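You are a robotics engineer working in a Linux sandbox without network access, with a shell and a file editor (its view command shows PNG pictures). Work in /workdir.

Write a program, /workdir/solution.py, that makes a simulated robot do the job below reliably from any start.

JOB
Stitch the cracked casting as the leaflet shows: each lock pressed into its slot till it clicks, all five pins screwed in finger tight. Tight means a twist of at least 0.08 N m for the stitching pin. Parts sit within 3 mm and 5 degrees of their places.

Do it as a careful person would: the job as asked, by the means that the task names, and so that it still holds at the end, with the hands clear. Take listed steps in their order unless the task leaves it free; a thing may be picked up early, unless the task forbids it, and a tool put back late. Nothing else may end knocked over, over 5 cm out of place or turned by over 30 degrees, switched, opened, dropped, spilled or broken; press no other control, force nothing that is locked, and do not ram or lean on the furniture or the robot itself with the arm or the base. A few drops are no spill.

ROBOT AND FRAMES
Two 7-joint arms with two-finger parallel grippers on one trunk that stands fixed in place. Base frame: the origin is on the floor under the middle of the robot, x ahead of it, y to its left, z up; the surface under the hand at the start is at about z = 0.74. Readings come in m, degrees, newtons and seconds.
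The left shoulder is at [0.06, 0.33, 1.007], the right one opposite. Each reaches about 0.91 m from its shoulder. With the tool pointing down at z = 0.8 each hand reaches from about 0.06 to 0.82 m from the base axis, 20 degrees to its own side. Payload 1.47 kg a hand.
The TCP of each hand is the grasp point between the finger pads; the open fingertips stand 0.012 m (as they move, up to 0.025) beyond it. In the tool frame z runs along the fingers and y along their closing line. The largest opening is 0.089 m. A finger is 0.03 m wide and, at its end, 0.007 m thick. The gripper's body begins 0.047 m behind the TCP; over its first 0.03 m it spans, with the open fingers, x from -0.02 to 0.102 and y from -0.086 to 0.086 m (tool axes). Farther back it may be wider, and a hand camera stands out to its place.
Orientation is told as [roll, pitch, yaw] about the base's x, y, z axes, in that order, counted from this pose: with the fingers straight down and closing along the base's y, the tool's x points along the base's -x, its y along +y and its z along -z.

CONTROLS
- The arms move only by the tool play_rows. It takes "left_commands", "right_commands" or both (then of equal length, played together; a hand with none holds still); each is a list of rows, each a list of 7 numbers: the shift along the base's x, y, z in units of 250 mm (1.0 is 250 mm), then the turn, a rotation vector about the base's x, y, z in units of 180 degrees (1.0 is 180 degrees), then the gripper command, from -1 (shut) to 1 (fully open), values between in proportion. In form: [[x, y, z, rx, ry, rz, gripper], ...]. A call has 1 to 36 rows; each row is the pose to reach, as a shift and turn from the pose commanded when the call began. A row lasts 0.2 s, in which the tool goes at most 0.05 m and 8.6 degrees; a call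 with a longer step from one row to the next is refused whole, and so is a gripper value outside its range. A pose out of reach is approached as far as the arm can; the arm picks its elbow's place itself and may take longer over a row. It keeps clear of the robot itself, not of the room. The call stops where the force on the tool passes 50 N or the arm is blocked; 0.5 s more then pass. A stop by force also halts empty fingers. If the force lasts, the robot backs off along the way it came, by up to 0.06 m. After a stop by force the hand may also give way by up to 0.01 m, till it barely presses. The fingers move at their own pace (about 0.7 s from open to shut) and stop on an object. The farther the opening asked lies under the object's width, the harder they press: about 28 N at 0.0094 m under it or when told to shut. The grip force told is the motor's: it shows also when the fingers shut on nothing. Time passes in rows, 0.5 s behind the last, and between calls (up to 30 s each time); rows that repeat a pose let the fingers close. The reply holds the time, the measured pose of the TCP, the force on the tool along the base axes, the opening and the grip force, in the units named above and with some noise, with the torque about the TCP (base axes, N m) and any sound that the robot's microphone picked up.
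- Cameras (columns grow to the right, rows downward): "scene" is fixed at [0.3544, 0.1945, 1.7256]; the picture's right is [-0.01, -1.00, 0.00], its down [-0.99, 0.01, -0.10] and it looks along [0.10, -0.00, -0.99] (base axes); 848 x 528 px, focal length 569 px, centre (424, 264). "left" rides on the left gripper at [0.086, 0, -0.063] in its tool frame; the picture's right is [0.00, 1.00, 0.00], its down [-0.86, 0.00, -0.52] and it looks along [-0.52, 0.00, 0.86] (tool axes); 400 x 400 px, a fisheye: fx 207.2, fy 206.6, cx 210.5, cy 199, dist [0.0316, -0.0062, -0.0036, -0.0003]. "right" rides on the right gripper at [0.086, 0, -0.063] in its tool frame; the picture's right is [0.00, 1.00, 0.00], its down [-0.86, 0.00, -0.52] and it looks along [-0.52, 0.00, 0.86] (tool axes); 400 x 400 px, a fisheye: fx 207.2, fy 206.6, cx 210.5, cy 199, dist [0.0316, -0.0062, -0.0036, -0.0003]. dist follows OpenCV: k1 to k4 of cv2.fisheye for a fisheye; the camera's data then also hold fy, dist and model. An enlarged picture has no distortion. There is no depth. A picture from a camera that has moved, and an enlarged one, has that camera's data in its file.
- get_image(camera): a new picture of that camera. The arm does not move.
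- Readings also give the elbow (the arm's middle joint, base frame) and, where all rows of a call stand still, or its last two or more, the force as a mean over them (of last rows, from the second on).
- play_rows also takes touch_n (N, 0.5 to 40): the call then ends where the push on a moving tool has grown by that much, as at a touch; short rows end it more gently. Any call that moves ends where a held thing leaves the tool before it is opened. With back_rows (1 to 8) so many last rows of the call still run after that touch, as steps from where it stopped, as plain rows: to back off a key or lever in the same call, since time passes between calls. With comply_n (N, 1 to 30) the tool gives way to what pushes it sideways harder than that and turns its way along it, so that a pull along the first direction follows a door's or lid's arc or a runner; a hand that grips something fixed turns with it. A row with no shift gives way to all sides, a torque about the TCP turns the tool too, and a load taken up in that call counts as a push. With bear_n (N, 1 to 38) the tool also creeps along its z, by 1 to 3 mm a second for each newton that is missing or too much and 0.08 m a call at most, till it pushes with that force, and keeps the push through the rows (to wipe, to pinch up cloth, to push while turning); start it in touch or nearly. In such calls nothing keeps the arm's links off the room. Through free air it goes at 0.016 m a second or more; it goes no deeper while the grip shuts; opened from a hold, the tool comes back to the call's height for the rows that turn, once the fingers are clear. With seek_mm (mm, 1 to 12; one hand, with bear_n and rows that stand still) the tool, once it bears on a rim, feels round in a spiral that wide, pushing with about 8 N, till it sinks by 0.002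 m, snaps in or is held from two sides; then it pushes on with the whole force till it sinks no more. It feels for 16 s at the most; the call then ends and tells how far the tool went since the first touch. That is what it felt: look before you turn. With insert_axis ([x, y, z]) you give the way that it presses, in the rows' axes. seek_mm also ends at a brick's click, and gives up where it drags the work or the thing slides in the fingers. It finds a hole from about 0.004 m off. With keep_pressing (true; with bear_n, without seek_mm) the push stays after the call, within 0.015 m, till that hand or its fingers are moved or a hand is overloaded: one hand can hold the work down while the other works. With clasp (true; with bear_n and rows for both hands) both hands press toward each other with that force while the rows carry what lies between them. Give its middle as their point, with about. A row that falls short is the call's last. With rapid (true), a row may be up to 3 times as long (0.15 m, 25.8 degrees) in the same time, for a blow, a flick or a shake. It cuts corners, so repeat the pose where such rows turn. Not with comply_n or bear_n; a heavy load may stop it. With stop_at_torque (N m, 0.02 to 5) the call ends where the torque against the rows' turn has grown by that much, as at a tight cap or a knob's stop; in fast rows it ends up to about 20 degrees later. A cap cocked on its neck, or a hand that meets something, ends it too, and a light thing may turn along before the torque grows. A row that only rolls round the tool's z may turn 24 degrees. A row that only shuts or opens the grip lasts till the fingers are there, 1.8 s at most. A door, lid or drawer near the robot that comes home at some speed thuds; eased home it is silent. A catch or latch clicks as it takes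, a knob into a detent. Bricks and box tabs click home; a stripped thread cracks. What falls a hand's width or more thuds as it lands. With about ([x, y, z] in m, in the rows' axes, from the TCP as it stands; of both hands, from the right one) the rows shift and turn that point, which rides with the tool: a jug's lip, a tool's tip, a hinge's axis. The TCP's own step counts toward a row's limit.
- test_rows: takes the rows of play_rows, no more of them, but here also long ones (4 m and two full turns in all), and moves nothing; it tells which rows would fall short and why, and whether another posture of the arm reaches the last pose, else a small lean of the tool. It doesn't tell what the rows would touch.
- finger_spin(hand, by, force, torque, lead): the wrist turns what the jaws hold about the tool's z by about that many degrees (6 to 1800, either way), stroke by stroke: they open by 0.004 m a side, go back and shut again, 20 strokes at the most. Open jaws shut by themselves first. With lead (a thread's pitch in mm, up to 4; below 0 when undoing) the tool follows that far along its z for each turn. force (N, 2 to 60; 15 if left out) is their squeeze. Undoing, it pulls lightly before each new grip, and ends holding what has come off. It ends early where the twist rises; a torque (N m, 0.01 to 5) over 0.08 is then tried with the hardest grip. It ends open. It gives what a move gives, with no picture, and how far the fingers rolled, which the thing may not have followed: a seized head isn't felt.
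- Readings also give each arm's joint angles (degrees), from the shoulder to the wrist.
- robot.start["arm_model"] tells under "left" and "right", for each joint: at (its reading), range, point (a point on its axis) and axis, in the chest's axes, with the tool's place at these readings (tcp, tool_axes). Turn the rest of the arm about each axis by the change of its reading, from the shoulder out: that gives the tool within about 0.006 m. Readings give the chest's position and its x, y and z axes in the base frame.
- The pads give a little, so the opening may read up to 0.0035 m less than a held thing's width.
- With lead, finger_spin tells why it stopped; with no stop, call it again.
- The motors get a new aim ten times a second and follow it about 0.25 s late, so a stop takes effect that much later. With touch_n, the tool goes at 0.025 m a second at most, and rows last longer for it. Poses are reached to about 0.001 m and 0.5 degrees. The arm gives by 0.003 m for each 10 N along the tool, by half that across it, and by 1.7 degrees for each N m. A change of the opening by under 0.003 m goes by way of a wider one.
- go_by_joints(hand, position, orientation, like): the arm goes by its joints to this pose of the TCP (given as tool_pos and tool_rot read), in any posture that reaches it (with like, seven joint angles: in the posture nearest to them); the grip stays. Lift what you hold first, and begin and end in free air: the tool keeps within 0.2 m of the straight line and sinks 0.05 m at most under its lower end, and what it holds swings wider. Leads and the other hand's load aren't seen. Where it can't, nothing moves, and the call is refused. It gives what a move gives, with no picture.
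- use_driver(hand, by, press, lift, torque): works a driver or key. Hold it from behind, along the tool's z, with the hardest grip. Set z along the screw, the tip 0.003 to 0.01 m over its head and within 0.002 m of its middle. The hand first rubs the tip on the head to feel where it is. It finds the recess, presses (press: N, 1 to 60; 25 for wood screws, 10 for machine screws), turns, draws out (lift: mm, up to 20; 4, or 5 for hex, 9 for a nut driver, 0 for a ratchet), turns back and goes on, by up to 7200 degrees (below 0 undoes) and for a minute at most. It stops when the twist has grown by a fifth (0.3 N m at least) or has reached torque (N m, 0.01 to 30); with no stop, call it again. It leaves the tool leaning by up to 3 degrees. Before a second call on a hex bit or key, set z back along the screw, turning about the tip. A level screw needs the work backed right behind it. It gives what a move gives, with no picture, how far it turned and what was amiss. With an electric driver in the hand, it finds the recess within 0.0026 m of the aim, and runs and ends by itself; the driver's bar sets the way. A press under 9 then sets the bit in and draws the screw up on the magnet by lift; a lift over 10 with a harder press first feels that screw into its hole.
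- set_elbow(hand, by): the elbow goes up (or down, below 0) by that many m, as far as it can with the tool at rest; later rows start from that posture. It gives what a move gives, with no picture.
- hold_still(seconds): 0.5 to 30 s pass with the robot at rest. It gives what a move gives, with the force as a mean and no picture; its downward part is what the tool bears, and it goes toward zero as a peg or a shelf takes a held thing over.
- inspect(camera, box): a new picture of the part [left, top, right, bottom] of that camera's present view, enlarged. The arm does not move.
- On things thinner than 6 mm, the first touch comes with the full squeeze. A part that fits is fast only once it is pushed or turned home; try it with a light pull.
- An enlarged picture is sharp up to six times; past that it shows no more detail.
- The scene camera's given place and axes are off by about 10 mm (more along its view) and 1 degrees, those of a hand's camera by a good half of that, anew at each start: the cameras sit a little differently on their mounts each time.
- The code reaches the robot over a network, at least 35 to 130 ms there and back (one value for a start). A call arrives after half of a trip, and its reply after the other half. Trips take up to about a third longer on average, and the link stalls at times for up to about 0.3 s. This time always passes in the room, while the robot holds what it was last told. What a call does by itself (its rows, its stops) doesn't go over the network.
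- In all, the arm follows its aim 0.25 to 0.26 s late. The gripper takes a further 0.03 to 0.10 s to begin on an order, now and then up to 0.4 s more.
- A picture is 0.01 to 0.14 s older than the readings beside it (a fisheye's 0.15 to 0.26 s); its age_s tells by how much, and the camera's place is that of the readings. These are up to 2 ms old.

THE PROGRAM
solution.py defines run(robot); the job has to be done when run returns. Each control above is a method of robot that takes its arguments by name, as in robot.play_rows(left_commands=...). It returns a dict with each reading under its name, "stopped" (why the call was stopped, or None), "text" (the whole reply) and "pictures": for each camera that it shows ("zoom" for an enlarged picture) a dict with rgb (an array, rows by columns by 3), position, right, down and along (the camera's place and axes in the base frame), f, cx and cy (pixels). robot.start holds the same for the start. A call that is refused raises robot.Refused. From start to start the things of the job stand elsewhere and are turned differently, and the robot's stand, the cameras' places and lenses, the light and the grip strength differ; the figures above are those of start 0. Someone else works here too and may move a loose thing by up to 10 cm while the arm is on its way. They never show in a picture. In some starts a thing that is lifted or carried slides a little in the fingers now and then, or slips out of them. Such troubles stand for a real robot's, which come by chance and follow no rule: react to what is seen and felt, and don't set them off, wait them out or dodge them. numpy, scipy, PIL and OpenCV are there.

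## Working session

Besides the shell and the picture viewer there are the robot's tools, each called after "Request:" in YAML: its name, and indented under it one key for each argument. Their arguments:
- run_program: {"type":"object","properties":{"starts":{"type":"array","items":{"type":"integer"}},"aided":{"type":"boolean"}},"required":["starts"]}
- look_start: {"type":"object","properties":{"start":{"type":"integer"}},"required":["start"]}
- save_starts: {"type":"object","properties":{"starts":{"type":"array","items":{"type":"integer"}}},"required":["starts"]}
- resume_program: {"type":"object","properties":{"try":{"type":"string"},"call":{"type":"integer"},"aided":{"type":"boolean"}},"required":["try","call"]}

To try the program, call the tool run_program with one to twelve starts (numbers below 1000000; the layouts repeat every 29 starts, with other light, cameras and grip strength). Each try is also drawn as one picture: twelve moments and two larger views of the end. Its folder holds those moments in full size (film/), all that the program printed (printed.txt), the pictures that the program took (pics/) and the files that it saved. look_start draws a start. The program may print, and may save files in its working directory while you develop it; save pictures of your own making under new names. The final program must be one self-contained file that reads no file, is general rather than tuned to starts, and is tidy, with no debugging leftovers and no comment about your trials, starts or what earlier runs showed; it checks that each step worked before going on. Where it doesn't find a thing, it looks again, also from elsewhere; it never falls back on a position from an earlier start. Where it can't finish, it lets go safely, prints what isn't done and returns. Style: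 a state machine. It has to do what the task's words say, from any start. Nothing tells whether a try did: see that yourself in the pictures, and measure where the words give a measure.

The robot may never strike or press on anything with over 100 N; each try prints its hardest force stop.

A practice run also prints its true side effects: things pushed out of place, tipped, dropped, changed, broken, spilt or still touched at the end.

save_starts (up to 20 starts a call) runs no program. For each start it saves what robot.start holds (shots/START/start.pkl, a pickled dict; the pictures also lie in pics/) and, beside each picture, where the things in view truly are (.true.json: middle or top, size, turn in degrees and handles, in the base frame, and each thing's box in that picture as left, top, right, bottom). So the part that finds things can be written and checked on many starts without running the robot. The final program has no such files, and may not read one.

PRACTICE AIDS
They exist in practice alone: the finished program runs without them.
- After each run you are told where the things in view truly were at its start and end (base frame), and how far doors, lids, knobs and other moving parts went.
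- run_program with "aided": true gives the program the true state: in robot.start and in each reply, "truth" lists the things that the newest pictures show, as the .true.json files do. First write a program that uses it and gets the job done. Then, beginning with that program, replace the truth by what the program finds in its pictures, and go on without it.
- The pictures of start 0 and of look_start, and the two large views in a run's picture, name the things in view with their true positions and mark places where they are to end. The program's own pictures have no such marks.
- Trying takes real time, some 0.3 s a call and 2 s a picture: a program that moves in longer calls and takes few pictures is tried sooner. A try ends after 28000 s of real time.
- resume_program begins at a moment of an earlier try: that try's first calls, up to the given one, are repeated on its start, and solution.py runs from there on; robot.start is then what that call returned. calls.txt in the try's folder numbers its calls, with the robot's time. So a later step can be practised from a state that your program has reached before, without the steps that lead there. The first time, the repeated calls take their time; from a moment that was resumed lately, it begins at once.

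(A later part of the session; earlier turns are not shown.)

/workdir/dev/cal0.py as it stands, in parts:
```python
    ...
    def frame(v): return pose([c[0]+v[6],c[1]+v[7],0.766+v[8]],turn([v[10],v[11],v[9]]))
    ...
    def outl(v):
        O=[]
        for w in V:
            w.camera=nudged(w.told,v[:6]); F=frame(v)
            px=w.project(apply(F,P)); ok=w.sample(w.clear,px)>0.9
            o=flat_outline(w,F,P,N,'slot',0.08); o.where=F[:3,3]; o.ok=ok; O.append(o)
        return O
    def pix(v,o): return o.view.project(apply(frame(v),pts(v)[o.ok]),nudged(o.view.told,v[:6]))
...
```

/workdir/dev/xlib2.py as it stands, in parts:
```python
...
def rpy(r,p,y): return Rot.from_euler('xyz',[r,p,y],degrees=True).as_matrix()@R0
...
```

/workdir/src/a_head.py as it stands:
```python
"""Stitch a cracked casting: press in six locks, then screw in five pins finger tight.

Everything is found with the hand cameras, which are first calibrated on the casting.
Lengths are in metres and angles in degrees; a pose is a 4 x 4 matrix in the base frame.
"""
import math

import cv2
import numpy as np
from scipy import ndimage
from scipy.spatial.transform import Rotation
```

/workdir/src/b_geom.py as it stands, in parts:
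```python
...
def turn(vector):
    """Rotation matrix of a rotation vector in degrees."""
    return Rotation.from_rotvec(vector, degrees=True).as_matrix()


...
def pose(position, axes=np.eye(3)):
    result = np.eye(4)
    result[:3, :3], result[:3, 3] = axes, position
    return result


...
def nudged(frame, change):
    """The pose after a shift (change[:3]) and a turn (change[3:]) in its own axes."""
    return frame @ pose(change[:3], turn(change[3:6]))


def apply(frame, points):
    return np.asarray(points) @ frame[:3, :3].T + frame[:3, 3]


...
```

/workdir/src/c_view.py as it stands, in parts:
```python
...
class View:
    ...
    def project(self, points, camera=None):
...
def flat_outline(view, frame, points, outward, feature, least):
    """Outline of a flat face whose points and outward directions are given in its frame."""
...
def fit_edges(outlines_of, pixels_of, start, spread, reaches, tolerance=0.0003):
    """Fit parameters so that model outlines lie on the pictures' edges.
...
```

```bash
cd /workdir; cat dev/xlib2.py dev/e6.py dev/cal0.py dev/mont.py
```

```text
import numpy as np, pickle, math
from scipy.spatial.transform import Rotation as Rot
from PIL import Image
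R0=np.diag([-1.,1.,-1.])
def rpy(r,p,y): return Rot.from_euler('xyz',[r,p,y],degrees=True).as_matrix()@R0
def rz(a): return Rot.from_euler('z',a,degrees=True).as_matrix()
def ori(yaw,tilt=0): return rpy(0,tilt,yaw)
class X:
    def __init__(s,robot):
        s.r=robot; s.last=dict(robot.start); s.grip={h:min(1,2*robot.start[h+'_grip_width']/0.089-1) for h in('left','right')}; s.n=0
        s.cmd={h:s.pose(h) for h in s.grip}; s.quiet=False
    def upd(s,r):
        s.last.update({k:v for k,v in r.items() if k not in('pictures',)}); return r
    def pose(s,h): return np.array(s.last[h+'_tool_pos']), rpy(*s.last[h+'_tool_rot'])
    def show(s,h,r,tag):
        extra=[l for l in r['text'].split('\n') if not l.startswith(('left_','right_','chest','t:','left joints','right joints'))]
        if s.quiet and not extra: return
        print(tag,r.get('t'),r.get(h+'_tool_pos'),r.get(h+'_tool_rot'),'F',r.get(h+'_wrist_force'),'Mz',r.get(h+'_moment')[2],'w',r.get(h+'_grip_width'),'j7',r[h+'_joint angles'][6],[e[:200] if not e.startswith('stopped in row') else e[:80] for e in extra])
    def rows(s,h,rows,tag='',**kw):
        r=s.upd(s.r.play_rows(**{h+'_commands':[[float(v) for v in q] for q in rows]},**kw))
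        p,R=s.cmd[h]; q=np.array(rows[-1])
        s.cmd[h]=(p+q[:3]*0.25,Rot.from_rotvec(q[3:6]*np.pi).as_matrix()@R)
        if r['stopped'] or 'bear_n' in kw or 'out of reach' in r['text'] or 'about' in kw: s.cmd[h]=s.pose(h)
        s.show(h,r,tag); return r
    def move(s,h,p=None,R=None,w=None,step=0.045,ang=8,hold=0,tag='move',spin=None,**kw):
        p0,Ra=s.cmd[h]
        d=np.zeros(3) if p is None else np.array(p)-p0
        rv=np.zeros(3) if R is None else Rot.from_matrix(R@Ra.T).as_rotvec(degrees=True)
        if spin is not None: rv=np.array([0,0,spin])
        if w is not None: s.grip[h]=float(np.clip(2*w/0.089-1,-1,1))
        n=max(1,math.ceil(np.linalg.norm(d)/step),math.ceil(np.linalg.norm(rv)/ang))
        n=min(n,36-hold)
        rows=[[*(d*k/n/0.25),*(rv*k/n/180),s.grip[h]] for k in range(1,n+1)]
        rows+= [rows[-1]]*hold
        return s.rows(h,rows,tag,**kw)
    def turn_to(s,h,p,yaw,tilt=0,**kw):
        p0,Ra=s.cmd[h]; y0=np.degrees(np.arctan2(-Ra[0,1],Ra[1,1])); j7=s.last[h+'_joint angles'][6]
        d=(yaw-y0+180)%360-180; sg=1 if h=='left' else -1
        if abs(j7+sg*d)>170: d-=360*np.sign(d)
        if abs(d)>150:
            s.move(h,(p0+np.array(p))/2,ori(y0+d/2),**kw)
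        return s.move(h,p,ori(yaw,tilt),**kw)
    def fine(s,h,n=3,tol=0.0003):
        for i in range(n):
            p,R=s.cmd[h]; q,Q=s.pose(h)
            if np.linalg.norm((q-p)[:2])<tol: break
            s.move(h,p+(p-q),hold=1,tag='fine'); s.cmd[h]=(p,R)
    def call(s,name,h,**kw):
        r=s.upd(getattr(s.r,name)(**kw)); s.show(h,r,name)
        if name!='hold_still': s.cmd[h]=s.pose(h)
        return r
    def shot(s,cam,box=None,tag=''):
        r=s.r.get_image(camera=cam) if box is None else s.r.inspect(camera=cam,box=[int(v) for v in box])
        p=dict(r['pictures'][cam if box is None else 'zoom']); p['read']={k:v for k,v in s.last.items() if k.startswith(('left_','right_'))}; p['truth']=r.get('truth'); p['tag']=tag; p['cam']=cam;p['box']=box
        s.last['truth']=r.get('truth')
        Image.fromarray(p['rgb']).save(f's{s.n:03d}_{tag}.png'); pickle.dump(p,open(f's{s.n:03d}_{tag}.pkl','wb')); s.n+=1
        return p
    def zoom(s,h,P,half,tag):
        t,R=s.pose(h); ref=dict(s.r.start['pictures'][h]); ref['position']=t+R@[0.0855,0,-0.0635]
        ref['right']=R@[0,1,0];ref['down']=R@[-0.856,0,-0.517];ref['along']=R@[-0.517,0,0.856]
        u,v=np.clip(project(ref,P)[0],half,400-half)
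        return s.shot(h,[u-half,v-half,u+half,v+half],tag)
def project(p,P):
    P=np.atleast_2d(P)-p['position']
    x,y,z=P@p['right'],P@p['down'],P@p['along']
    if 'dist' in p:
        r=np.hypot(x,y); th=np.arctan2(r,z); k=p['dist']; td=th*(1+k[0]*th**2+k[1]*th**4+k[2]*th**6+k[3]*th**8)
        return np.c_[p['cx']+p['f']*td*x/r,p['cy']+p['fy']*td*y/r]
    return np.c_[p['cx']+p['f']*x/z,p['cy']+p['f']*y/z]
def tr(x,name,near):
    t=min([q for q in x.last['truth'] if name in q['name']],key=lambda q:np.linalg.norm(np.array(q['centre'][:2])-near[:2]))
    print('   TRUE',t['centre'],t['yaw'],t['tilt'],t['foot_top_z']); return t
SH={'left':np.array([0.06,0.33]),'right':np.array([0.06,-0.33])}
def go(x,h,p,yaw,tilt=0,**kw):
    p0,Ra=x.cmd[h]; y0=np.degrees(np.arctan2(-Ra[0,1],Ra[1,1])); j7=x.last[h+'_joint angles'][6]
    az=lambda q:np.degrees(np.arctan2(q[1]-SH[h][1],q[0]-SH[h][0]))
    sg=1 if h=='left' else -1
    d=(yaw-y0+180)%360-180
    d=min([d-360,d,d+360],key=lambda d:abs(j7+sg*(d-(az(p)-az(p0)))))
    if abs(d)>150: x.move(h,(p0+np.array(p))/2,ori(y0+d/2),**kw)
    r=x.move(h,p,ori(yaw,tilt),hold=1,**kw)
    print('J',h,np.round(p,3).tolist(),round(yaw),tilt,x.last[h+'_joint angles'],x.last[h+'_elbow'])
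def run(robot):
    x=X(robot); x.quiet=True
    T={}
    def note():
        for t in x.last['truth'] or []: T[(t['name'],tuple(np.round(t['centre'],2)))]=t
    note()
    go(x,'right',[0.33,-0.5,1.05],90)
    for y in (0.45,0.2):
        go(x,'left',[0.56,y,0.99],-90); x.shot('left',tag='survey'); note()
    cs=[t for t in T.values() if 'casting' in t['name']]
    c=np.array(cs[0]['centre']) if cs else np.array([0.682,0.12,0])
    c[2]=0.766
    def calib(h):
        for yaw,tilt,dy in ((-90,0,0),(180,0,0),(180,20,0),(90,0,0),(180,-20,0)):
            R=ori(yaw,tilt); p=c+[0,dy,0]-R[:,2]*0.10
            if np.linalg.norm(p[:2]-R[:2,2]*0.247-SH[h])>0.71: continue
            go(x,h,p,yaw,tilt); x.zoom(h,c,85,'cal'); 
        x.shot(h,tag='calfull')
    def close(h,t):
        q=np.array(t['centre']); v=q[:2]-SH[h]; d=np.linalg.norm(v); az=np.degrees(np.arctan2(v[1],v[0]))
        yaw=t['yaw']+90 if 'lock' in t['name'] else az+150
        yaw=(yaw-az-90)%180+90+az; tilt=0
        if d>0.70 or q[0]>c[0]+0.07: yaw=az; tilt=-25; yaw+=-40 if h=='left' else 40
        R=ori(yaw,tilt); p=q-R[:,2]*0.085
        x.move(h,[*x.cmd[h][0][:2],0.87]); go(x,h,[*p[:2],0.87],yaw,tilt,w=0.035); x.move(h,p,hold=1)
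        x.zoom(h,q,65 if 'lock' in t['name'] else 40,'lock' if 'lock' in t['name'] else 'pin'); note()
    calib('left')
    for t in list(T.values()):
        if 'stitching' in t['name'] and t['centre'][1]>0.03: close('left',t)
    x.move('left',[*x.cmd['left'][0][:2],0.9]); go(x,'left',[0.33,0.5,1.05],-90)
    for y in (-0.17,0.05):
        go(x,'right',[0.56,y,0.99],90); x.shot('right',tag='survey'); note()
    calib('right')
    for t in list(T.values()):
        if 'stitching' in t['name'] and t['centre'][1]<=0.03: close('right',t)
    x.move('right',[*x.cmd['right'][0][:2],0.9])
    pickle.dump(list(T.values()),open('truth.pk','wb'))
import glob,pickle,sys
src=open('../src/a_head.py').read()+'OPENING_MAX=0.089\n'+open('../src/b_geom.py').read()+open('../src/c_view.py').read()
exec(src)
from xlib2 import rpy
SL=[(5,0.105,-0.011),(7,0.063,-0.004),(7,0.021,-0.002),(5,-0.021,0.011),(3,-0.063,0.006),(3,-0.105,0.004)]
HO=[(0.084,-0.007),(0.042,-0.004),(0,0.005),(-0.042,0.010),(-0.084,0.004)]
P=[];N=[];ID=[]
for k,(n,y,x) in enumerate(SL):
    for i in range(n):
        for a in np.radians(np.arange(0,360,15)):
            d=np.array([np.cos(a),np.sin(a),0])
            if abs(d[1])<0.75 and not((i==0 and d[0]<0) or (i==n-1 and d[0]>0)): continue
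            P.append([x+(i-(n-1)/2)*0.011,y,0]+0.0053*d);N.append(d);ID.append(k)
for k,(y,x) in enumerate(HO):
    for a in np.radians(np.arange(0,360,12)):
        d=np.array([np.cos(a),np.sin(a),0]);P.append([x,y,0]+0.0048*d);N.append(d);ID.append(6+k)
P=np.array(P);N=np.array(N);ID=np.array(ID)
C={27:(0.532,0.12),9:(0.682,0.12),1:(0.632,0.22),5:(0.632,0.07)}
for s,c in C.items():
  for h in ('left','right'):
    pics=[pickle.load(open(f,'rb')) for f in sorted(glob.glob(f'../runs/009_start{s}/*_cal.pkl'))]
    pics=[p for p in pics if p['cam']==h]
    if len(pics)<3: continue
    V=[View(p,np.zeros(6)) for p in pics]
    # per view camera fit
    from scipy.optimize import least_squares
    def frame(v): return pose([c[0]+v[6],c[1]+v[7],0.766+v[8]],turn([v[10],v[11],v[9]]))
    def pts(v): 
        Q=P.copy(); Q[:,:2]+=v[14:].reshape(-1,2)[ID]; return Q+N*np.where(ID<6,v[12],v[13])[:,None]
    def outl(v):
        O=[]
        for w in V:
            w.camera=nudged(w.told,v[:6]); F=frame(v)
            px=w.project(apply(F,P)); ok=w.sample(w.clear,px)>0.9
            o=flat_outline(w,F,P,N,'slot',0.08); o.where=F[:3,3]; o.ok=ok; O.append(o)
        return O
    def pix(v,o): return o.view.project(apply(frame(v),pts(v)[o.ok]),nudged(o.view.told,v[:6]))
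    sp=np.r_[[0.006]*3,[0.6]*3,[0.005]*3,1,0,0,0,0,np.zeros(22)]
    v,sup=fit_edges(outl,pix,np.zeros(36),sp,[0.012,0.01,0.008,0.006,0.004,0.004,0.002,0.002,0.001])
    sp[12:14]=0.001
    v,sup=fit_edges(outl,pix,v,sp,[0.001,0.001,0.0006,0.0006],0.00015)
    np.set_printoptions(precision=2,suppress=True,linewidth=200)
    print(s,h,len(V),'mount',v[:3]*1e3,v[3:6],'cast',v[6:9]*1e3,v[9:12],'r',v[12:14]*1e3,np.array(sup))
    sp[14:]=0.0005; sp[6:8]=0
    v,sup=fit_edges(outl,pix,v,sp,[0.001,0.001,0.0006,0.0006],0.00015)
    print('      dx',v[14::2]*1e3,'dy',v[15::2]*1e3,np.array(sup))
import sys
from PIL import Image, ImageDraw
def mont(out,files,cols=4,scale=1):
    ims=[Image.open(f).convert('RGB') for f in files]
    ims=[i.resize((int(i.width*scale),int(i.height*scale)),Image.LANCZOS) for i in ims]
    w=max(i.width for i in ims);h=max(i.height for i in ims)
    W=Image.new('RGB',(w*min(cols,len(ims)),h*((len(ims)+cols-1)//cols)))
    for j,(f,i) in enumerate(zip(files,ims)):
        ImageDraw.Draw(i).text((3,3),f.split('/')[-1],fill=(255,255,0)); W.paste(i,((j%cols)*w,(j//cols)*h))
    W.save(out)
if __name__=='__main__': mont(sys.argv[1],sys.argv[4:],int(sys.argv[2]),float(sys.argv[3]))
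```

```bash
cd /workdir/dev; python3 cal0.py; ls ../runs/009_start1; cat ../runs/009_start1/printed.txt | head -40
```

```text
27 left 5 mount [ 2.72  5.34 -6.37] [-0.04 -0.29  0.73] cast [-0.37  0.88  2.27] [-0.87  0.    0.  ] r [-0.04 -0.  ] [1.   1.   1.   1.   0.24]
      dx [-0.06 -0.01  0.01  0.01  0.    0.04 -0.02 -0.03 -0.    0.    0.09] dy [ 0.08 -0.   -0.02  0.    0.07 -0.06  0.06 -0.01 -0.03  0.02  0.01] [1.   1.   0.99 1.   0.24]
27 right 4 mount [-7.48 -1.13  2.83] [ 0.14  1.12 -0.63] cast [ 0.38  0.4  -1.85] [0.83 0.   0.  ] r [0.08 0.17] [0.98 0.58 0.78 0.88]
      dx [ 0.24 -0.19 -0.02  0.05  0.07 -0.01 -0.37 -0.1   0.02  0.11 -0.02] dy [ 0.28  0.03  0.03 -0.03 -0.22  0.27 -0.13  0.    0.04 -0.05  0.15] [0.95 0.69 0.81 0.86]
9 left 4 mount [-0.36 -2.85  2.01] [-0.02 -0.88  1.44] cast [ 0.39  0.88 -0.48] [-1.45  0.    0.  ] r [0.04 0.12] [0.99 0.94 0.93 1.  ]
      dx [-0.15 -0.06 -0.01  0.03  0.13  0.02 -0.08 -0.06 -0.01  0.08  0.05] dy [ 0.16 -0.03 -0.02 -0.01  0.03  0.12  0.06 -0.06 -0.01 -0.01  0.05] [1.   0.88 0.95 1.  ]
1 left 5 mount [ -0.13  -1.79 -10.82] [-0.48 -0.17  0.67] cast [-0.45  0.96  0.64] [-0.27  0.    0.  ] r [0.01 0.09] [0.21 1.   1.   1.   1.  ]
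      dx [ 0.07  0.01  0.03  0.01 -0.03  0.88 -0.01 -0.01 -0.01 -0.03 -0.03] dy [ 0.24  0.02 -0.   -0.03  0.01  0.71  0.09  0.02 -0.01 -0.01  0.04] [0.25 1.   1.   1.   1.  ]
5 left 4 mount [ 0.04  7.22 13.23] [ 0.51  0.11 -1.08] cast [-0.39  0.13  0.81] [1.03 0.   0.  ] r [0.05 0.15] [0.99 0.98 0.93 0.95]
      dx [-0.09  0.08  0.02  0.01 -0.08 -0.1  -0.12  0.07  0.   -0.06 -0.08] dy [-0.36 -0.1  -0.01  0.03  0.1  -0.03 -0.17 -0.02  0.01  0.04 -0.07] [0.99 0.98 0.93 0.98]
5 right 4 mount [-2.26 -3.01  4.04] [ 0.08 -0.38 -0.17] cast [-0.42  0.45 -0.42] [0.05 0.   0.  ] r [0.02 0.09] [1.  1.  1.  0.4]
      dx [ 0.46  0.01  0.06  0.09  0.11 -0.12 -0.01  0.01  0.06  0.09 -0.19] dy [0.11 0.04 0.02 0.03 0.07 0.03 0.08 0.03 0.02 0.02 0.12] [0.98 1.   1.   0.45]
calls.txt
film
film.png
pics
printed.txt
s000_survey.pkl
s000_survey.png
s001_survey.pkl
s001_survey.png
s002_cal.pkl
s002_cal.png
s003_cal.pkl
s003_cal.png
s004_cal.pkl
s004_cal.png
s005_cal.pkl
s005_cal.png
s006_cal.pkl
s006_cal.png
s007_calfull.pkl
s007_calfull.png
s008_lock.pkl
s008_lock.png
s009_lock.pkl
s009_lock.png
s010_lock.pkl
s010_lock.png
s011_lock.pkl
s011_lock.png
s012_lock.pkl
s012_lock.png
s013_lock.pkl
s013_lock.png
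s014_pin.pkl
s014_pin.png
s015_pin.pkl
s015_pin.png
s016_pin.pkl
s016_pin.png
s017_survey.pkl
s017_survey.png
s018_survey.pkl
s018_survey.png
s019_calfull.pkl
s019_calfull.png
s020_pin.pkl
s020_pin.png
s021_pin.pkl
s021_pin.png
solution.py
truth.pk
J right [0.33, -0.5, 1.05] 90 0 [-28.6, -31.2, -3.1, 132.2, -1.5, 79.0, 59.0] [-0.034, -0.2815, 1.2831]
J left [0.56, 0.45, 0.99] -90 0 [-53.4, 10.4, 43.4, 103.7, -7.8, 69.0, 82.5] [0.1408, 0.3826, 1.2878]
J left [0.56, 0.2, 0.99] -90 0 [-35.4, 14.2, 55.5, 102.4, -12.4, 70.0, 113.6] [0.1658, 0.3526, 1.2848]
J left [0.632, 0.22, 0.866] -90 0 [-25.5, 35.7, 45.0, 96.1, -28.3, 60.5, 118.6] [0.2578, 0.3827, 1.2246]
J left [0.632, 0.22, 0.866] 180 0 [-34.4, 43.7, 59.5, 94.7, -40.9, 66.0, 35.8] [0.2661, 0.4184, 1.1969]
J left [0.598, 0.22, 0.86] 180 20 [-48.2, 28.0, 63.0, 122.9, -54.8, 34.3, 51.7] [0.2009, 0.418, 1.2554]
J left [0.632, 0.22, 0.866] 90 0 [-40.4, 53.2, 71.4, 93.8, -52.4, 72.9, -48.5] [0.2775, 0.4539, 1.1672]
J left [0.666, 0.22, 0.86] 180 -20 [-7.3, 65.5, 46.3, 41.7, -33.8, 102.4, 21.9] [0.3423, 0.3292, 1.0969]
J left [0.659, 0.564, 0.87] 194 0 [-53.5, 50.4, 50.7, 75.2, -38.7, 72.1, 12.2] [0.2396, 0.5088, 1.1688]
J left [0.61, 0.409, 0.87] 127 0 [-62.6, 44.8, 68.9, 102.0, -45.9, 66.7, -32.0] [0.2051, 0.5019, 1.1999]
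J left [0.736, 0.367, 0.87] -39 -25 [-36.5, 40.9, 36.7, 91.7, -7.3, 36.8, 136.2] [0.2588, 0.4382, 1.2003]
J left [0.592, 0.492, 0.87] 174 0 [-68.1, 40.2, 63.3, 102.2, -40.4, 63.5, 3.1] [0.1836, 0.5037, 1.2182]
J left [0.519, 0.373, 0.87] 189 0 [-79.3, 24.3, 77.8, 125.9, -30.2, 52.8, 25.8] [0.1333, 0.4501, 1.2712]
J left [0.475, 0.318, 0.87] 203 0 [-94.7, 16.6, 97.6, 136.2, -22.5, 48.0, 41.6] [0.1063, 0.4097, 1.2886]
J left [0.523, 0.245, 0.87] 140 0 [-62.0, 29.3, 77.9, 123.0, -35.1, 56.0, -4.4] [0.18, 0.4397, 1.2577]
J left [0.527, 0.135, 0.87] 127 0 [-41.1, 34.8, 72.1, 114.8, -38.9, 60.0, -3.2] [0.2271, 0.4112, 1.2373]
J left [0.73, 0.143, 0.87] -57 -25 [-15.0, 44.0, 35.1, 86.2, -7.9, 38.4, 136.4] [0.2934, 0.3576, 1.1882]
J left [0.33, 0.5, 1.05] -90 0 [-55.8, -33.8, 17.5, 131.7, 9.9, 81.0, 47.5] [0.0049, 0.217, 1.2785]
J right [0.56, -0.17, 0.99] 90 0 [-9.6, 10.9, 29.9, 100.8, -5.7, 69.8, 111.6] [0.162, -0.3208, 1.2875]
J right [0.56, 0.05, 0.99] 90 0 [18.0, 36.1, 30.1, 66.8, -17.4, 81.4, 135.8] [0.2527, -0.2399, 1.2176]
J right [0.748, -0.09, 0.87] 61 -25 [-5.5, 49.0, 30.4, 74.9, -5.6, 43.1, 134.9] [0.3108, -0.3291, 1.1671]
J right [0.51, -0.055, 0.87] 181 0 [-19.5, 28.7, 57.5, 110.7, -29.0, 56.5, 50.0] [0.2319, -0.3449, 1.2526]
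```

View /workdir/start0/pics/000_scene.png

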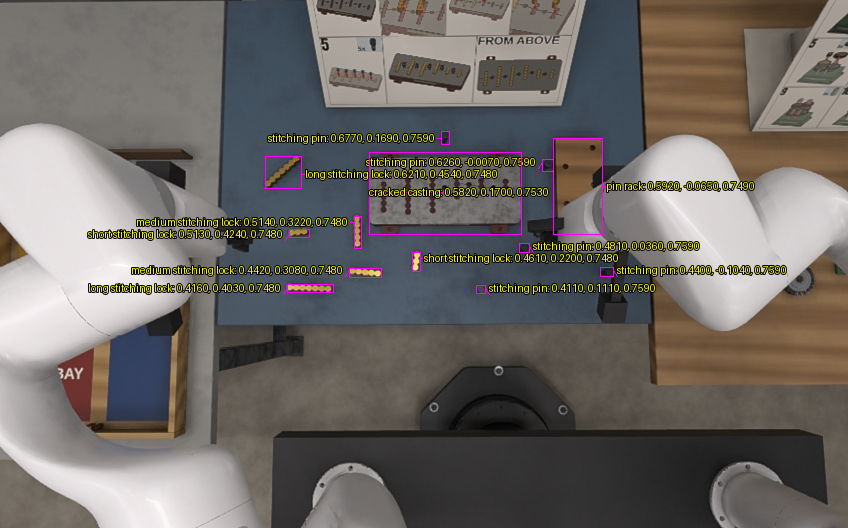

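```bash
cd /workdir/dev; cat > t1.py <<'E'
import glob,pickle,numpy as np
from xlib2 import rpy
from scipy.spatial.transform import Rotation as Rot
np.set_printoptions(precision=2,suppress=True,linewidth=200)
for s in (27,9,1,5):
  for f in sorted(glob.glob(f'../runs/009_start{s}/*_cal*.pkl')):
    p=pickle.load(open(f,'rb')); h=p['cam']; R=rpy(*p['read'][h+'_tool_rot']); t=np.array(p['read'][h+'_tool_pos'])
    C=np.c_[p['right'],p['down'],p['along']]
    print(s,f[-16:],h,(R.T@(p['position']-t))*1e3, Rot.from_matrix(R.T@C).as_rotvec(degrees=True), p.get('age_s'), p['read'][h+'_tool_pos'],p['read'][h+'_tool_rot'])
E
python3 t1.py; python3 -c "
import pickle;p=pickle.load(open('/workdir/runs/009_start1/s002_cal.pkl','rb'));print({k:v for k,v in p.items() if k not in('rgb','truth','read')})"
```

```text
27 t27/s002_cal.pkl left [ 86.7   0.2 -63.3] [-24.35 -24.46  87.56] 0.192 [0.5309, 0.1208, 0.8661] [0.0, 0.0, -90.0]
27 t27/s003_cal.pkl left [ 86.02  -0.62 -63.3 ] [-24.46 -24.45  87.56] 0.204 [0.5325, 0.12, 0.8665] [-0.2, 0.2, -180.0]
27 t27/s004_cal.pkl left [ 86.24  -0.72 -63.11] [-24.41 -24.52  87.58] 0.188 [0.4976, 0.1194, 0.8607] [-0.1, 20.1, 179.8]
27 t27/s005_cal.pkl left [ 85.5    0.09 -63.2 ] [-24.41 -24.4   87.58] 0.213 [0.5317, 0.1198, 0.8661] [-0.1, 0.0, 90.0]
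27 t27/s006_cal.pkl left [ 86.17  -0.83 -63.1 ] [-24.42 -24.5   87.54] 0.207 [0.5664, 0.1197, 0.8606] [-0.1, -19.9, -179.9]
27 s007_calfull.pkl left [ 86.2   -0.83 -63.  ] [-24.41 -24.51  87.57] 0.197 [0.5664, 0.1197, 0.8606] [-0.1, -19.9, -179.9]
27 t27/s017_cal.pkl right [ 86.48   0.35 -62.1 ] [-24.31 -24.42  87.59] 0.227 [0.5319, 0.1206, 0.8662] [0.0, -0.2, -90.1]
27 t27/s018_cal.pkl right [ 86.68  -0.1  -62.  ] [-24.41 -24.43  87.58] 0.232 [0.5321, 0.1202, 0.8665] [-0.1, -0.2, -179.8]
27 t27/s019_cal.pkl right [ 86.76   0.22 -62.07] [-24.41 -24.53  87.56] 0.239 [0.4979, 0.1198, 0.8591] [0.1, 20.0, -179.8]
27 t27/s020_cal.pkl right [ 85.89  -0.84 -62.45] [-24.39 -24.42  87.53] 0.214 [0.5321, 0.1198, 0.8666] [0.1, -0.1, 89.9]
27 s021_calfull.pkl right [ 85.89  -0.74 -62.15] [-24.38 -24.37  87.5 ] 0.227 [0.5321, 0.1198, 0.8666] [0.1, -0.1, 89.9]
9 rt9/s002_cal.pkl left [ 86.49  -0.07 -63.35] [-24.39 -24.34  87.72] 0.173 [0.6807, 0.12, 0.867] [-0.2, -0.1, -90.1]
9 rt9/s003_cal.pkl left [ 86.31  -0.64 -63.35] [-24.34 -24.45  87.73] 0.196 [0.6814, 0.1199, 0.8663] [0.1, 0.1, 179.9]
9 rt9/s004_cal.pkl left [ 86.34  -0.52 -63.4 ] [-24.3  -24.44  87.7 ] 0.166 [0.6473, 0.1194, 0.8591] [-0.2, 19.9, -179.9]
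9 rt9/s005_cal.pkl left [ 85.69   0.16 -63.45] [-24.36 -24.56  87.73] 0.179 [0.6819, 0.12, 0.8664] [0.1, -0.1, 89.9]
9 s006_calfull.pkl left [ 85.59   0.06 -63.35] [-24.37 -24.55  87.68] 0.178 [0.6819, 0.12, 0.8664] [0.1, -0.1, 89.9]
9 rt9/s019_cal.pkl right [ 86.78   0.3  -62.7 ] [-24.29 -24.33  87.75] 0.244 [0.6465, 0.1197, 0.8593] [0.0, 20.0, 179.9]
9 s020_calfull.pkl right [ 86.98   0.39 -62.95] [-24.25 -24.34  87.78] 0.243 [0.6465, 0.1197, 0.8593] [0.0, 20.0, 179.9]
1 rt1/s002_cal.pkl left [ 86.81   0.38 -63.25] [-24.42 -24.37  87.65] 0.194 [0.6315, 0.2209, 0.8651] [-0.2, 0.1, -90.0]
1 rt1/s003_cal.pkl left [ 86.2   -0.77 -63.5 ] [-24.31 -24.47  87.53] 0.189 [0.6327, 0.2188, 0.8666] [-0.2, 0.0, 179.9]
1 rt1/s004_cal.pkl left [ 86.63  -0.83 -63.18] [-24.41 -24.41  87.63] 0.181 [0.5983, 0.2191, 0.8613] [-0.3, 20.0, -179.9]
1 rt1/s005_cal.pkl left [ 86.11   0.32 -63.25] [-24.45 -24.56  87.63] 0.189 [0.6317, 0.2209, 0.8657] [0.2, 0.1, 90.2]
1 rt1/s006_cal.pkl left [ 86.13  -0.74 -63.47] [-24.31 -24.48  87.56] 0.17 [0.6668, 0.2187, 0.8602] [0.2, -20.1, 179.8]
1 s007_calfull.pkl left [ 86.04  -0.84 -63.43] [-24.3  -24.51  87.59] 0.167 [0.6668, 0.2187, 0.8602] [0.2, -20.1, 179.8]
1 s019_calfull.pkl right [ 86.91  -0.   -62.45] [-24.46 -24.54  87.62] 0.213 [0.5639, 0.0488, 0.9918] [0.0, 0.1, 90.0]
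5 rt5/s002_cal.pkl left [ 86.3   -0.91 -63.2 ] [-24.53 -24.46  87.5 ] 0.184 [0.6344, 0.0693, 0.8636] [-0.1, 0.0, -90.0]
5 rt5/s003_cal.pkl left [ 85.29  -0.32 -63.45] [-24.42 -24.3   87.53] 0.179 [0.6315, 0.0699, 0.8666] [0.3, -0.1, -179.9]
5 rt5/s004_cal.pkl left [ 85.78  -0.38 -63.6 ] [-24.45 -24.39  87.5 ] 0.166 [0.5972, 0.07, 0.8585] [0.2, 20.1, -179.9]
5 rt5/s005_cal.pkl left [ 85.9    0.65 -63.4 ] [-24.34 -24.29  87.57] 0.185 [0.6313, 0.0702, 0.8658] [0.0, 0.0, 89.9]
5 s006_calfull.pkl left [ 85.7    0.65 -63.1 ] [-24.37 -24.27  87.52] 0.182 [0.6313, 0.0702, 0.8658] [0.0, 0.0, 89.9]
5 rt5/s015_cal.pkl right [ 87.08  -0.02 -62.6 ] [-24.46 -24.35  87.52] 0.177 [0.6318, 0.0709, 0.8657] [-0.2, -0.2, -90.2]
5 rt5/s016_cal.pkl right [ 86.09  -1.01 -62.15] [-24.49 -24.29  87.52] 0.162 [0.6316, 0.0699, 0.8661] [-0.1, -0.1, -180.0]
5 rt5/s017_cal.pkl right [ 86.01  -0.41 -62.67] [-24.43 -24.26  87.59] 0.172 [0.5977, 0.0709, 0.8597] [-0.1, 19.8, 180.0]
5 rt5/s018_cal.pkl right [ 85.5   -0.14 -62.3 ] [-24.31 -24.38  87.54] 0.168 [0.6323, 0.0704, 0.8661] [0.1, 0.0, 90.1]
5 s019_calfull.pkl right [ 85.4   -0.14 -62.4 ] [-24.31 -24.38  87.5 ] 0.179 [0.6323, 0.0704, 0.8661] [0.1, 0.0, 90.1]
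{'position': array([0.6321, 0.3076, 0.9285]), 'right': array([ 1.    , -0.001 , -0.0027]), 'down': array([ 4.000e-04, -8.569e-01,  5.154e-01]), 'along': array([-0.0029, -0.5154, -0.8569]), 'f': 428.7, 'cx': 198.5, 'cy': 230.9, 'age_s': 0.194, 'tag': 'cal', 'cam': 'left', 'box': [np.float64(126.45203526636163), np.float64(102.8278601401085), np.float64(296.45203526636163), np.float64(272.8278601401085)]}
```

```bash
cd /workdir/dev; cat >> cal0.py <<'E'
    sp[14:]=0; v[14:]=0
    if min(sup)<0.9:
        import cv2
        ims=[]
        for o in outl(v):
            im=cv2.resize(o.view.rgb.astype(np.uint8),None,fx=2,fy=2,interpolation=cv2.INTER_CUBIC)
            for u in pix(v,o): cv2.circle(im,(int(u[0]*2+1),int(u[1]*2+1)),1,(0,255,0),-1)
            ims.append(im)
        k=int(np.argmin(sup))
        cv2.imwrite(f'../v/cal_{s}_{h}.png',ims[k][...,::-1])
E
python3 cal0.py >/dev/null; cd ..; python3 dev/mont.py v/m.png 3 0.65 v/cal_*_*.png
```

```text
(no output)
```

View /workdir/v/m.png

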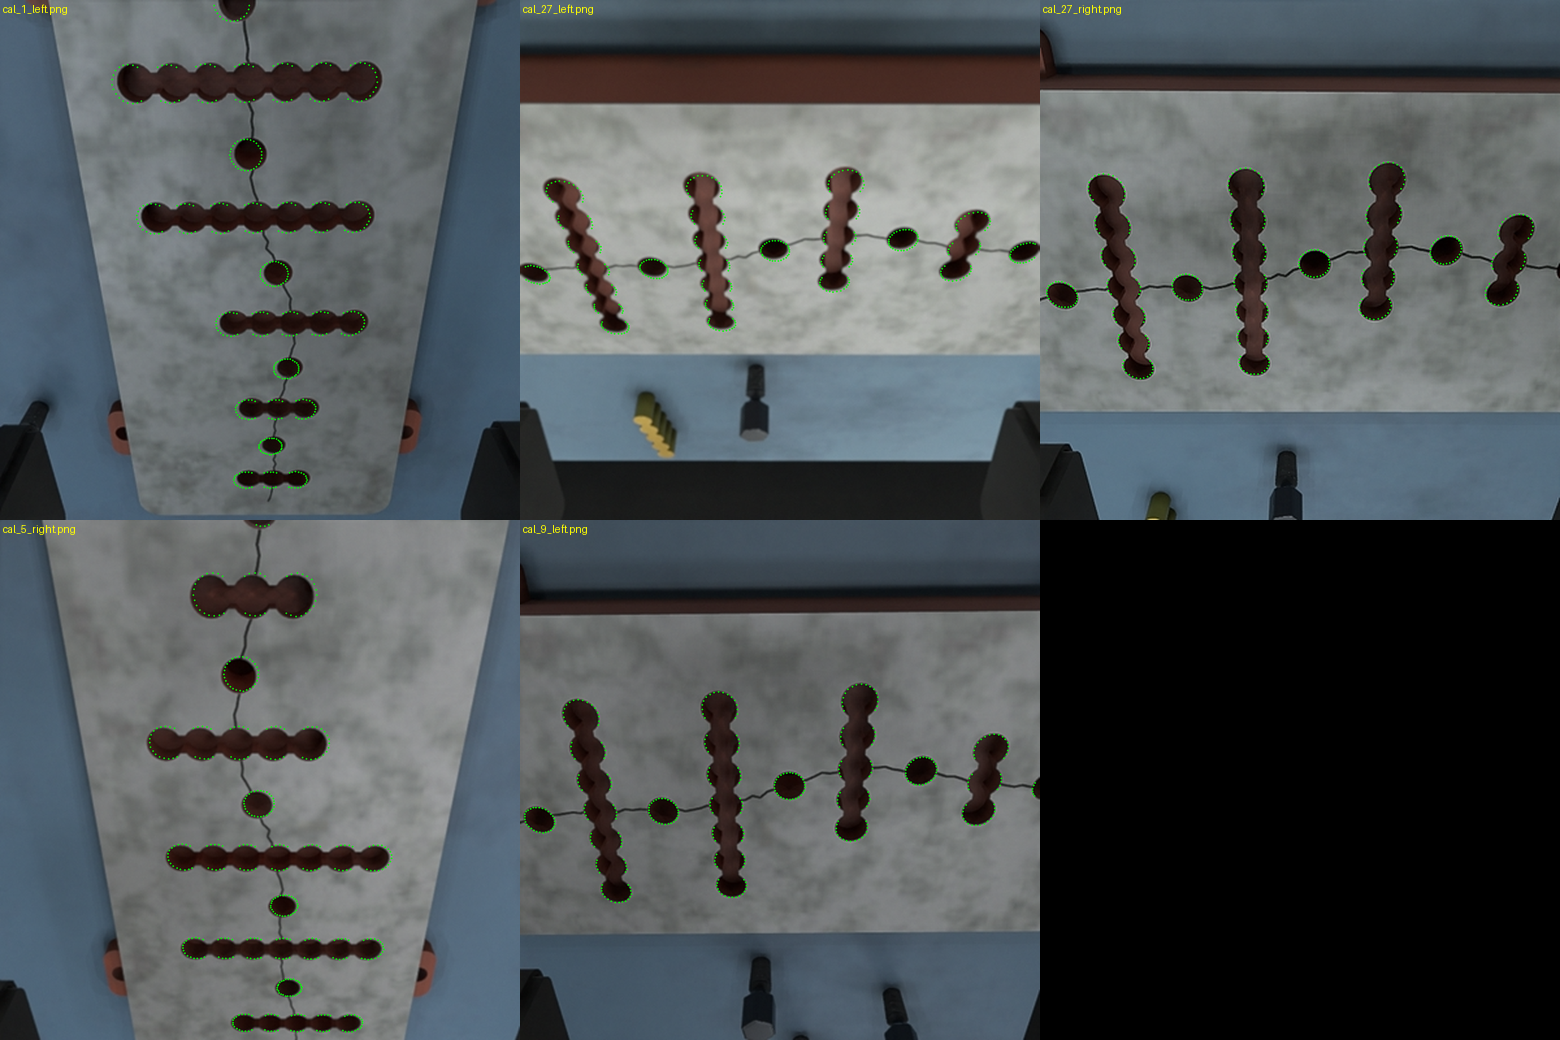

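```bash
cd /workdir/dev; sed -e 's/\[0.005\]\*3,1,0,0,0,0/[0.005]*2,0,0,0,0,0,0/' cal0.py | head -n -9 > cal1.py; tail -n 12 cal1.py; cat >> cal1.py <<'E'
    # free each view alone
    for k,w in enumerate(V):
        F=frame(v); base=nudged(w.told,v[:6])
        def ol(u):
            w.camera=pose(base[:3,3]+u[:3],turn(u[3:])@base[:3,:3]); o=flat_outline(w,F,P,N,'slot',0.08); o.where=F[:3,3]; return [o]
        def px(u,o): return w.project(apply(F,o.points),pose(base[:3,3]+u[:3],turn(u[3:])@base[:3,:3]))
        u,su=fit_edges(ol,px,np.zeros(6),[0.002]*3+[0]*3,[0.003,0.002,0.001,0.001,0.0006],0.00015)
        u2,su2=fit_edges(ol,px,np.zeros(6),[0.002]*3+[0.5]*3,[0.003,0.002,0.001,0.001,0.0006],0.00015)
        print('         view',k,u[:3]*1e3,np.array(su),'|',u2[:3]*1e3,u2[3:],np.array(su2))
E
python3 cal1.py | grep -v dx
```

```text
        return O
    def pix(v,o): return o.view.project(apply(frame(v),pts(v)[o.ok]),nudged(o.view.told,v[:6]))
    sp=np.r_[[0.006]*3,[0.6]*3,[0.005]*2,0,0,0,0,0,0,np.zeros(22)]
    v,sup=fit_edges(outl,pix,np.zeros(36),sp,[0.012,0.01,0.008,0.006,0.004,0.004,0.002,0.002,0.001])
    sp[12:14]=0.001
    v,sup=fit_edges(outl,pix,v,sp,[0.001,0.001,0.0006,0.0006],0.00015)
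    np.set_printoptions(precision=2,suppress=True,linewidth=200)
    print(s,h,len(V),'mount',v[:3]*1e3,v[3:6],'cast',v[6:9]*1e3,v[9:12],'r',v[12:14]*1e3,np.array(sup))
    sp[14:]=0.0005; sp[6:8]=0
    v,sup=fit_edges(outl,pix,v,sp,[0.001,0.001,0.0006,0.0006],0.00015)
    print('      dx',v[14::2]*1e3,'dy',v[15::2]*1e3,np.array(sup))
    sp[14:]=0; v[14:]=0
27 left 5 mount [ 1.39  4.15 -4.39] [-0.04  0.17  0.04] cast [-0.34  0.87  0.  ] [0. 0. 0.] r [-0.06 -0.03] [1.   1.   0.44 0.99 0.25]
         view 0 [0.03 0.05 0.03] [1.] | [ 0.12  0.14 -0.04] [-0.03  0.03 -0.  ] [1.]
         view 1 [0.03 0.02 0.05] [1.] | [ 0.27 -0.2  -0.11] [ 0.05  0.09 -0.04] [1.]
         view 2 [-0.77 -0.04  0.06] [0.94] | [-0.47 -0.15  0.09] [0.05 0.08 0.23] [1.]
         view 3 [ 0.13 -0.02  0.03] [0.99] | [-0.34 -0.17 -0.06] [ 0.05 -0.18  0.05] [0.99]
         view 4 [ 0.   -0.69  0.13] [0.99] | [ 0.2  -0.82 -0.09] [-0.02  0.09 -0.08] [1.]
27 right 4 mount [-6.7  -0.79  1.24] [-0.01  0.78  0.06] cast [0.17 0.48 0.  ] [0. 0. 0.] r [0.08 0.15] [1.   0.97 0.48 0.53]
         view 0 [-0.06 -0.13 -0.14] [0.98] | [ 0.45  0.34 -0.74] [-0.21  0.15 -0.04] [0.99]
         view 1 [-0.06  0.18 -0.35] [0.97] | [-0.57 -0.71 -0.18] [ 0.21 -0.16 -0.16] [0.98]
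         view 2 [ 0.45 -0.16  0.72] [0.7] | [ 0.15 -0.52  0.52] [ 0.05 -0.07 -0.45] [0.99]
         view 3 [-0.61  0.63 -0.86] [0.98] | [-1.07  0.35 -1.24] [ 0.13 -0.15 -0.01] [0.98]
9 left 4 mount [-2.14 -2.81  1.72] [-0.09 -0.26  0.12] cast [0.36 0.92 0.  ] [0. 0. 0.] r [0.03 0.11] [0.99 0.92 0.69 1.  ]
         view 0 [0.03 0.02 0.08] [1.] | [-0.09  0.22 -0.15] [-0.08 -0.01  0.05] [1.]
         view 1 [-0.23 -0.18 -0.  ] [1.] | [-0.39  0.13  0.12] [-0.1  -0.06  0.  ] [1.]
         view 2 [0.12 0.28 0.2 ] [1.] | [-0.22  0.65  0.26] [-0.1  -0.1   0.04] [1.]
         view 3 [-0.    0.18 -0.35] [0.99] | [ 0.28  0.25 -0.27] [-0.03  0.07  0.04] [0.99]
1 left 5 mount [ -1.84  -4.03 -10.62] [-0.94  0.1   0.49] cast [0.02 1.73 0.  ] [0. 0. 0.] r [0.03 0.1 ] [0.96 1.   1.   0.33 0.98]
         view 0 [-0.1   0.02  0.19] [0.97] | [ 0.68 -0.76  1.26] [ 0.33  0.24 -0.05] [0.99]
         view 1 [ 0.23 -0.14  0.27] [1.] | [-1.03 -0.87  0.9 ] [ 0.19 -0.41 -0.08] [1.]
         view 2 [-0.1   0.    0.02] [0.99] | [-1.02 -0.59  0.17] [ 0.18 -0.27  0.09] [1.]
         view 3 [-0.4   1.61 -0.96] [0.94] | [-1.25  2.63  0.63] [-0.46 -0.26 -0.04] [0.99]
         view 4 [ 0.22 -0.07  0.01] [1.] | [-0.65 -0.58  0.97] [ 0.17 -0.38 -0.04] [1.]
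5 left 4 mount [ 1.    6.89 13.95] [ 0.53 -0.31 -0.14] cast [-0.37  0.13  0.  ] [0. 0. 0.] r [0.05 0.15] [0.99 0.95 0.67 0.95]
         view 0 [ 0.02  0.08 -0.03] [0.98] | [ 0.1   0.5  -0.58] [-0.19  0.04  0.01] [0.99]
         view 1 [0.11 0.07 0.54] [1.] | [ 0.41 -0.37  0.33] [ 0.13  0.12 -0.05] [1.]
         view 2 [-0.24 -0.24  0.15] [0.99] | [ 0.24 -0.22  0.08] [-0.    0.16  0.04] [1.]
         view 3 [ 0.22 -0.14  0.29] [0.94] | [ 0.24 -0.92 -0.92] [ 0.38  0.05 -0.06] [1.]
5 right 4 mount [-2.26 -2.83  3.66] [ 0.08 -0.38 -0.14] cast [-0.48  0.47  0.  ] [0. 0. 0.] r [0.02 0.09] [1.   1.   1.   0.39]
         view 0 [ 0.08 -0.01  0.01] [1.] | [-0.11  0.19 -0.24] [-0.09 -0.04  0.05] [0.99]
         view 1 [-0.1   0.02  0.08] [1.] | [ 0.14 -0.08 -0.07] [ 0.    0.09 -0.06] [1.]
         view 2 [ 0.05  0.02 -0.02] [1.] | [ 0.2  -0.01 -0.04] [ 0.01  0.05 -0.02] [1.]
         view 3 [-0.82 -0.64  0.37] [1.] | [-0.65 -0.99 -0.22] [ 0.18  0.1  -0.05] [1.]
```

```bash
cd /workdir; ls runs/004_start0/*.png runs/005_start0/*.png runs/006_start0/*.png runs/008_start0/*.png | sed 's/runs.//' | tr '\n' ' '; python3 -c "
import pickle;s=pickle.load(open('shots/0/start.pkl','rb'));print(s['arm_model']['left']);print([k for k in s])"
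```

```text
004_start0/film.png 004_start0/s000_scene.png 004_start0/s001_scenez.png 004_start0/s002_c0.png 004_start0/s003_c0z2.png 004_start0/s004_c0z5.png 004_start0/s005_c1.png 004_start0/s006_c1z2.png 004_start0/s007_c1z5.png 004_start0/s008_c2.png 004_start0/s009_c2z2.png 004_start0/s010_c2z5.png 004_start0/s011_c3.png 004_start0/s012_c3z2.png 004_start0/s013_c3z5.png 004_start0/s014_c4.png 004_start0/s015_c4z2.png 004_start0/s016_c4z5.png 004_start0/s017_c5.png 004_start0/s018_c5z2.png 004_start0/s019_c5z5.png 004_start0/s020_c6.png 004_start0/s021_c6z2.png 004_start0/s022_c6z5.png 004_start0/s023_pin_full.png 004_start0/s024_pin.png 004_start0/s025_lock_full.png 004_start0/s026_lock.png 004_start0/s027_fing.png 004_start0/s028_fing.png 004_start0/s029_fing.png 005_start0/film.png 005_start0/s000_held0_full.png 005_start0/s001_held0.png 005_start0/s002_held1_full.png 005_start0/s003_held1.png 005_start0/s004_over_full.png 005_start0/s005_over.png 005_start0/s006_in_full.png 005_start0/s007_in.png 005_start0/s008_in2_full.png 005_start0/s009_in2.png 005_start0/s010_after_full.png 005_start0/s011_after.png 006_start0/film.png 006_start0/s000_after_full.png 006_start0/s001_after.png 006_start0/s002_after2_full.png 006_start0/s003_after2.png 006_start0/s004_after_full.png 006_start0/s005_after.png 006_start0/s006_after2_full.png 006_start0/s007_after2.png 006_start0/s008_after_full.png 006_start0/s009_after.png 006_start0/s010_after2_full.png 006_start0/s011_after2.png 006_start0/s012_heldpin_full.png 006_start0/s013_heldpin.png 006_start0/s014_overpin_full.png 006_start0/s015_overpin.png 006_start0/s016_inpin_full.png 006_start0/s017_inpin.png 006_start0/s018_spun_full.png 006_start0/s019_spun.png 006_start0/s020_spun_full.png 006_start0/s021_spun.png 006_start0/s022_spun_full.png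 006_start0/s023_spun.png 006_start0/s024_spun_full.png 006_start0/s025_spun.png 008_start0/film.png 008_start0/s000_overpin.png 008_start0/s001_inpin.png 008_start0/s002_inpin.png 008_start0/s003_turn.png 008_start0/s004_turn.png 008_start0/s005_turn.png 008_start0/s006_spun.png 008_start0/s007_spun.png 008_start0/s008_spun.png 008_start0/s009_spun.png {'at': [-54.66, -15.28, 31.45, 109.63, 7.95, 83.55, 154.99], 'range': [[-175.0, 175.0], [-116.0, 118.0], [-175.0, 175.0], [-3.0, 181.0], [-175.0, 175.0], [-95.0, 178.0], [-175.0, 175.0]], 'point': [[0.06, 0.33, 0.0], [0.06, 0.33, 0.0], [0.0153, 0.267, 0.2826], [0.0627, 0.2864, 0.2944], [0.3834, 0.4243, 0.3323], [0.3834, 0.4243, 0.3323], [0.4523, 0.4565, 0.2353]], 'axis': [[0.0, 0.0, -1.0], [-0.8158, 0.5784, 0.0], [0.1525, 0.215, -0.9646], [-0.4049, 0.904, 0.1375], [-0.9004, -0.4204, 0.1123], [-0.423, 0.9061, 0.0], [-0.0001, -0.0001, 1.0]], 'slides': [False, False, False, False, False, False, False], 'tcp': [0.4523, 0.4565, 0.0855], 'tool_axes': [[-1.0, -0.0002, -0.0001], [-0.0002, 1.0, 0.0001], [0.0001, 0.0001, -1.0]]}
['stopped', 'text', 't', 'left_tool_pos', 'left_tool_rot', 'left_wrist_force', 'left_moment', 'left_grip_width', 'left_finger_force', 'left_joint angles', 'left_elbow', 'right_tool_pos', 'right_tool_rot', 'right_wrist_force', 'right_moment', 'right_grip_width', 'right_finger_force', 'right_joint angles', 'right_elbow', 'chest position', 'chest axes', 'pictures', 'arm_model']
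```

```bash
cd /workdir; python3 dev/mont.py v/m.png 4 1 runs/004_start0/s02[3789]_*.png runs/005_start0/s00[0145]_*.png runs/006_start0/s01[2457]*.png; python3 dev/mont.py v/m2.png 4 1 runs/009_start{1,5,9,27}/s*_survey.png
```

```text
(no output)
```

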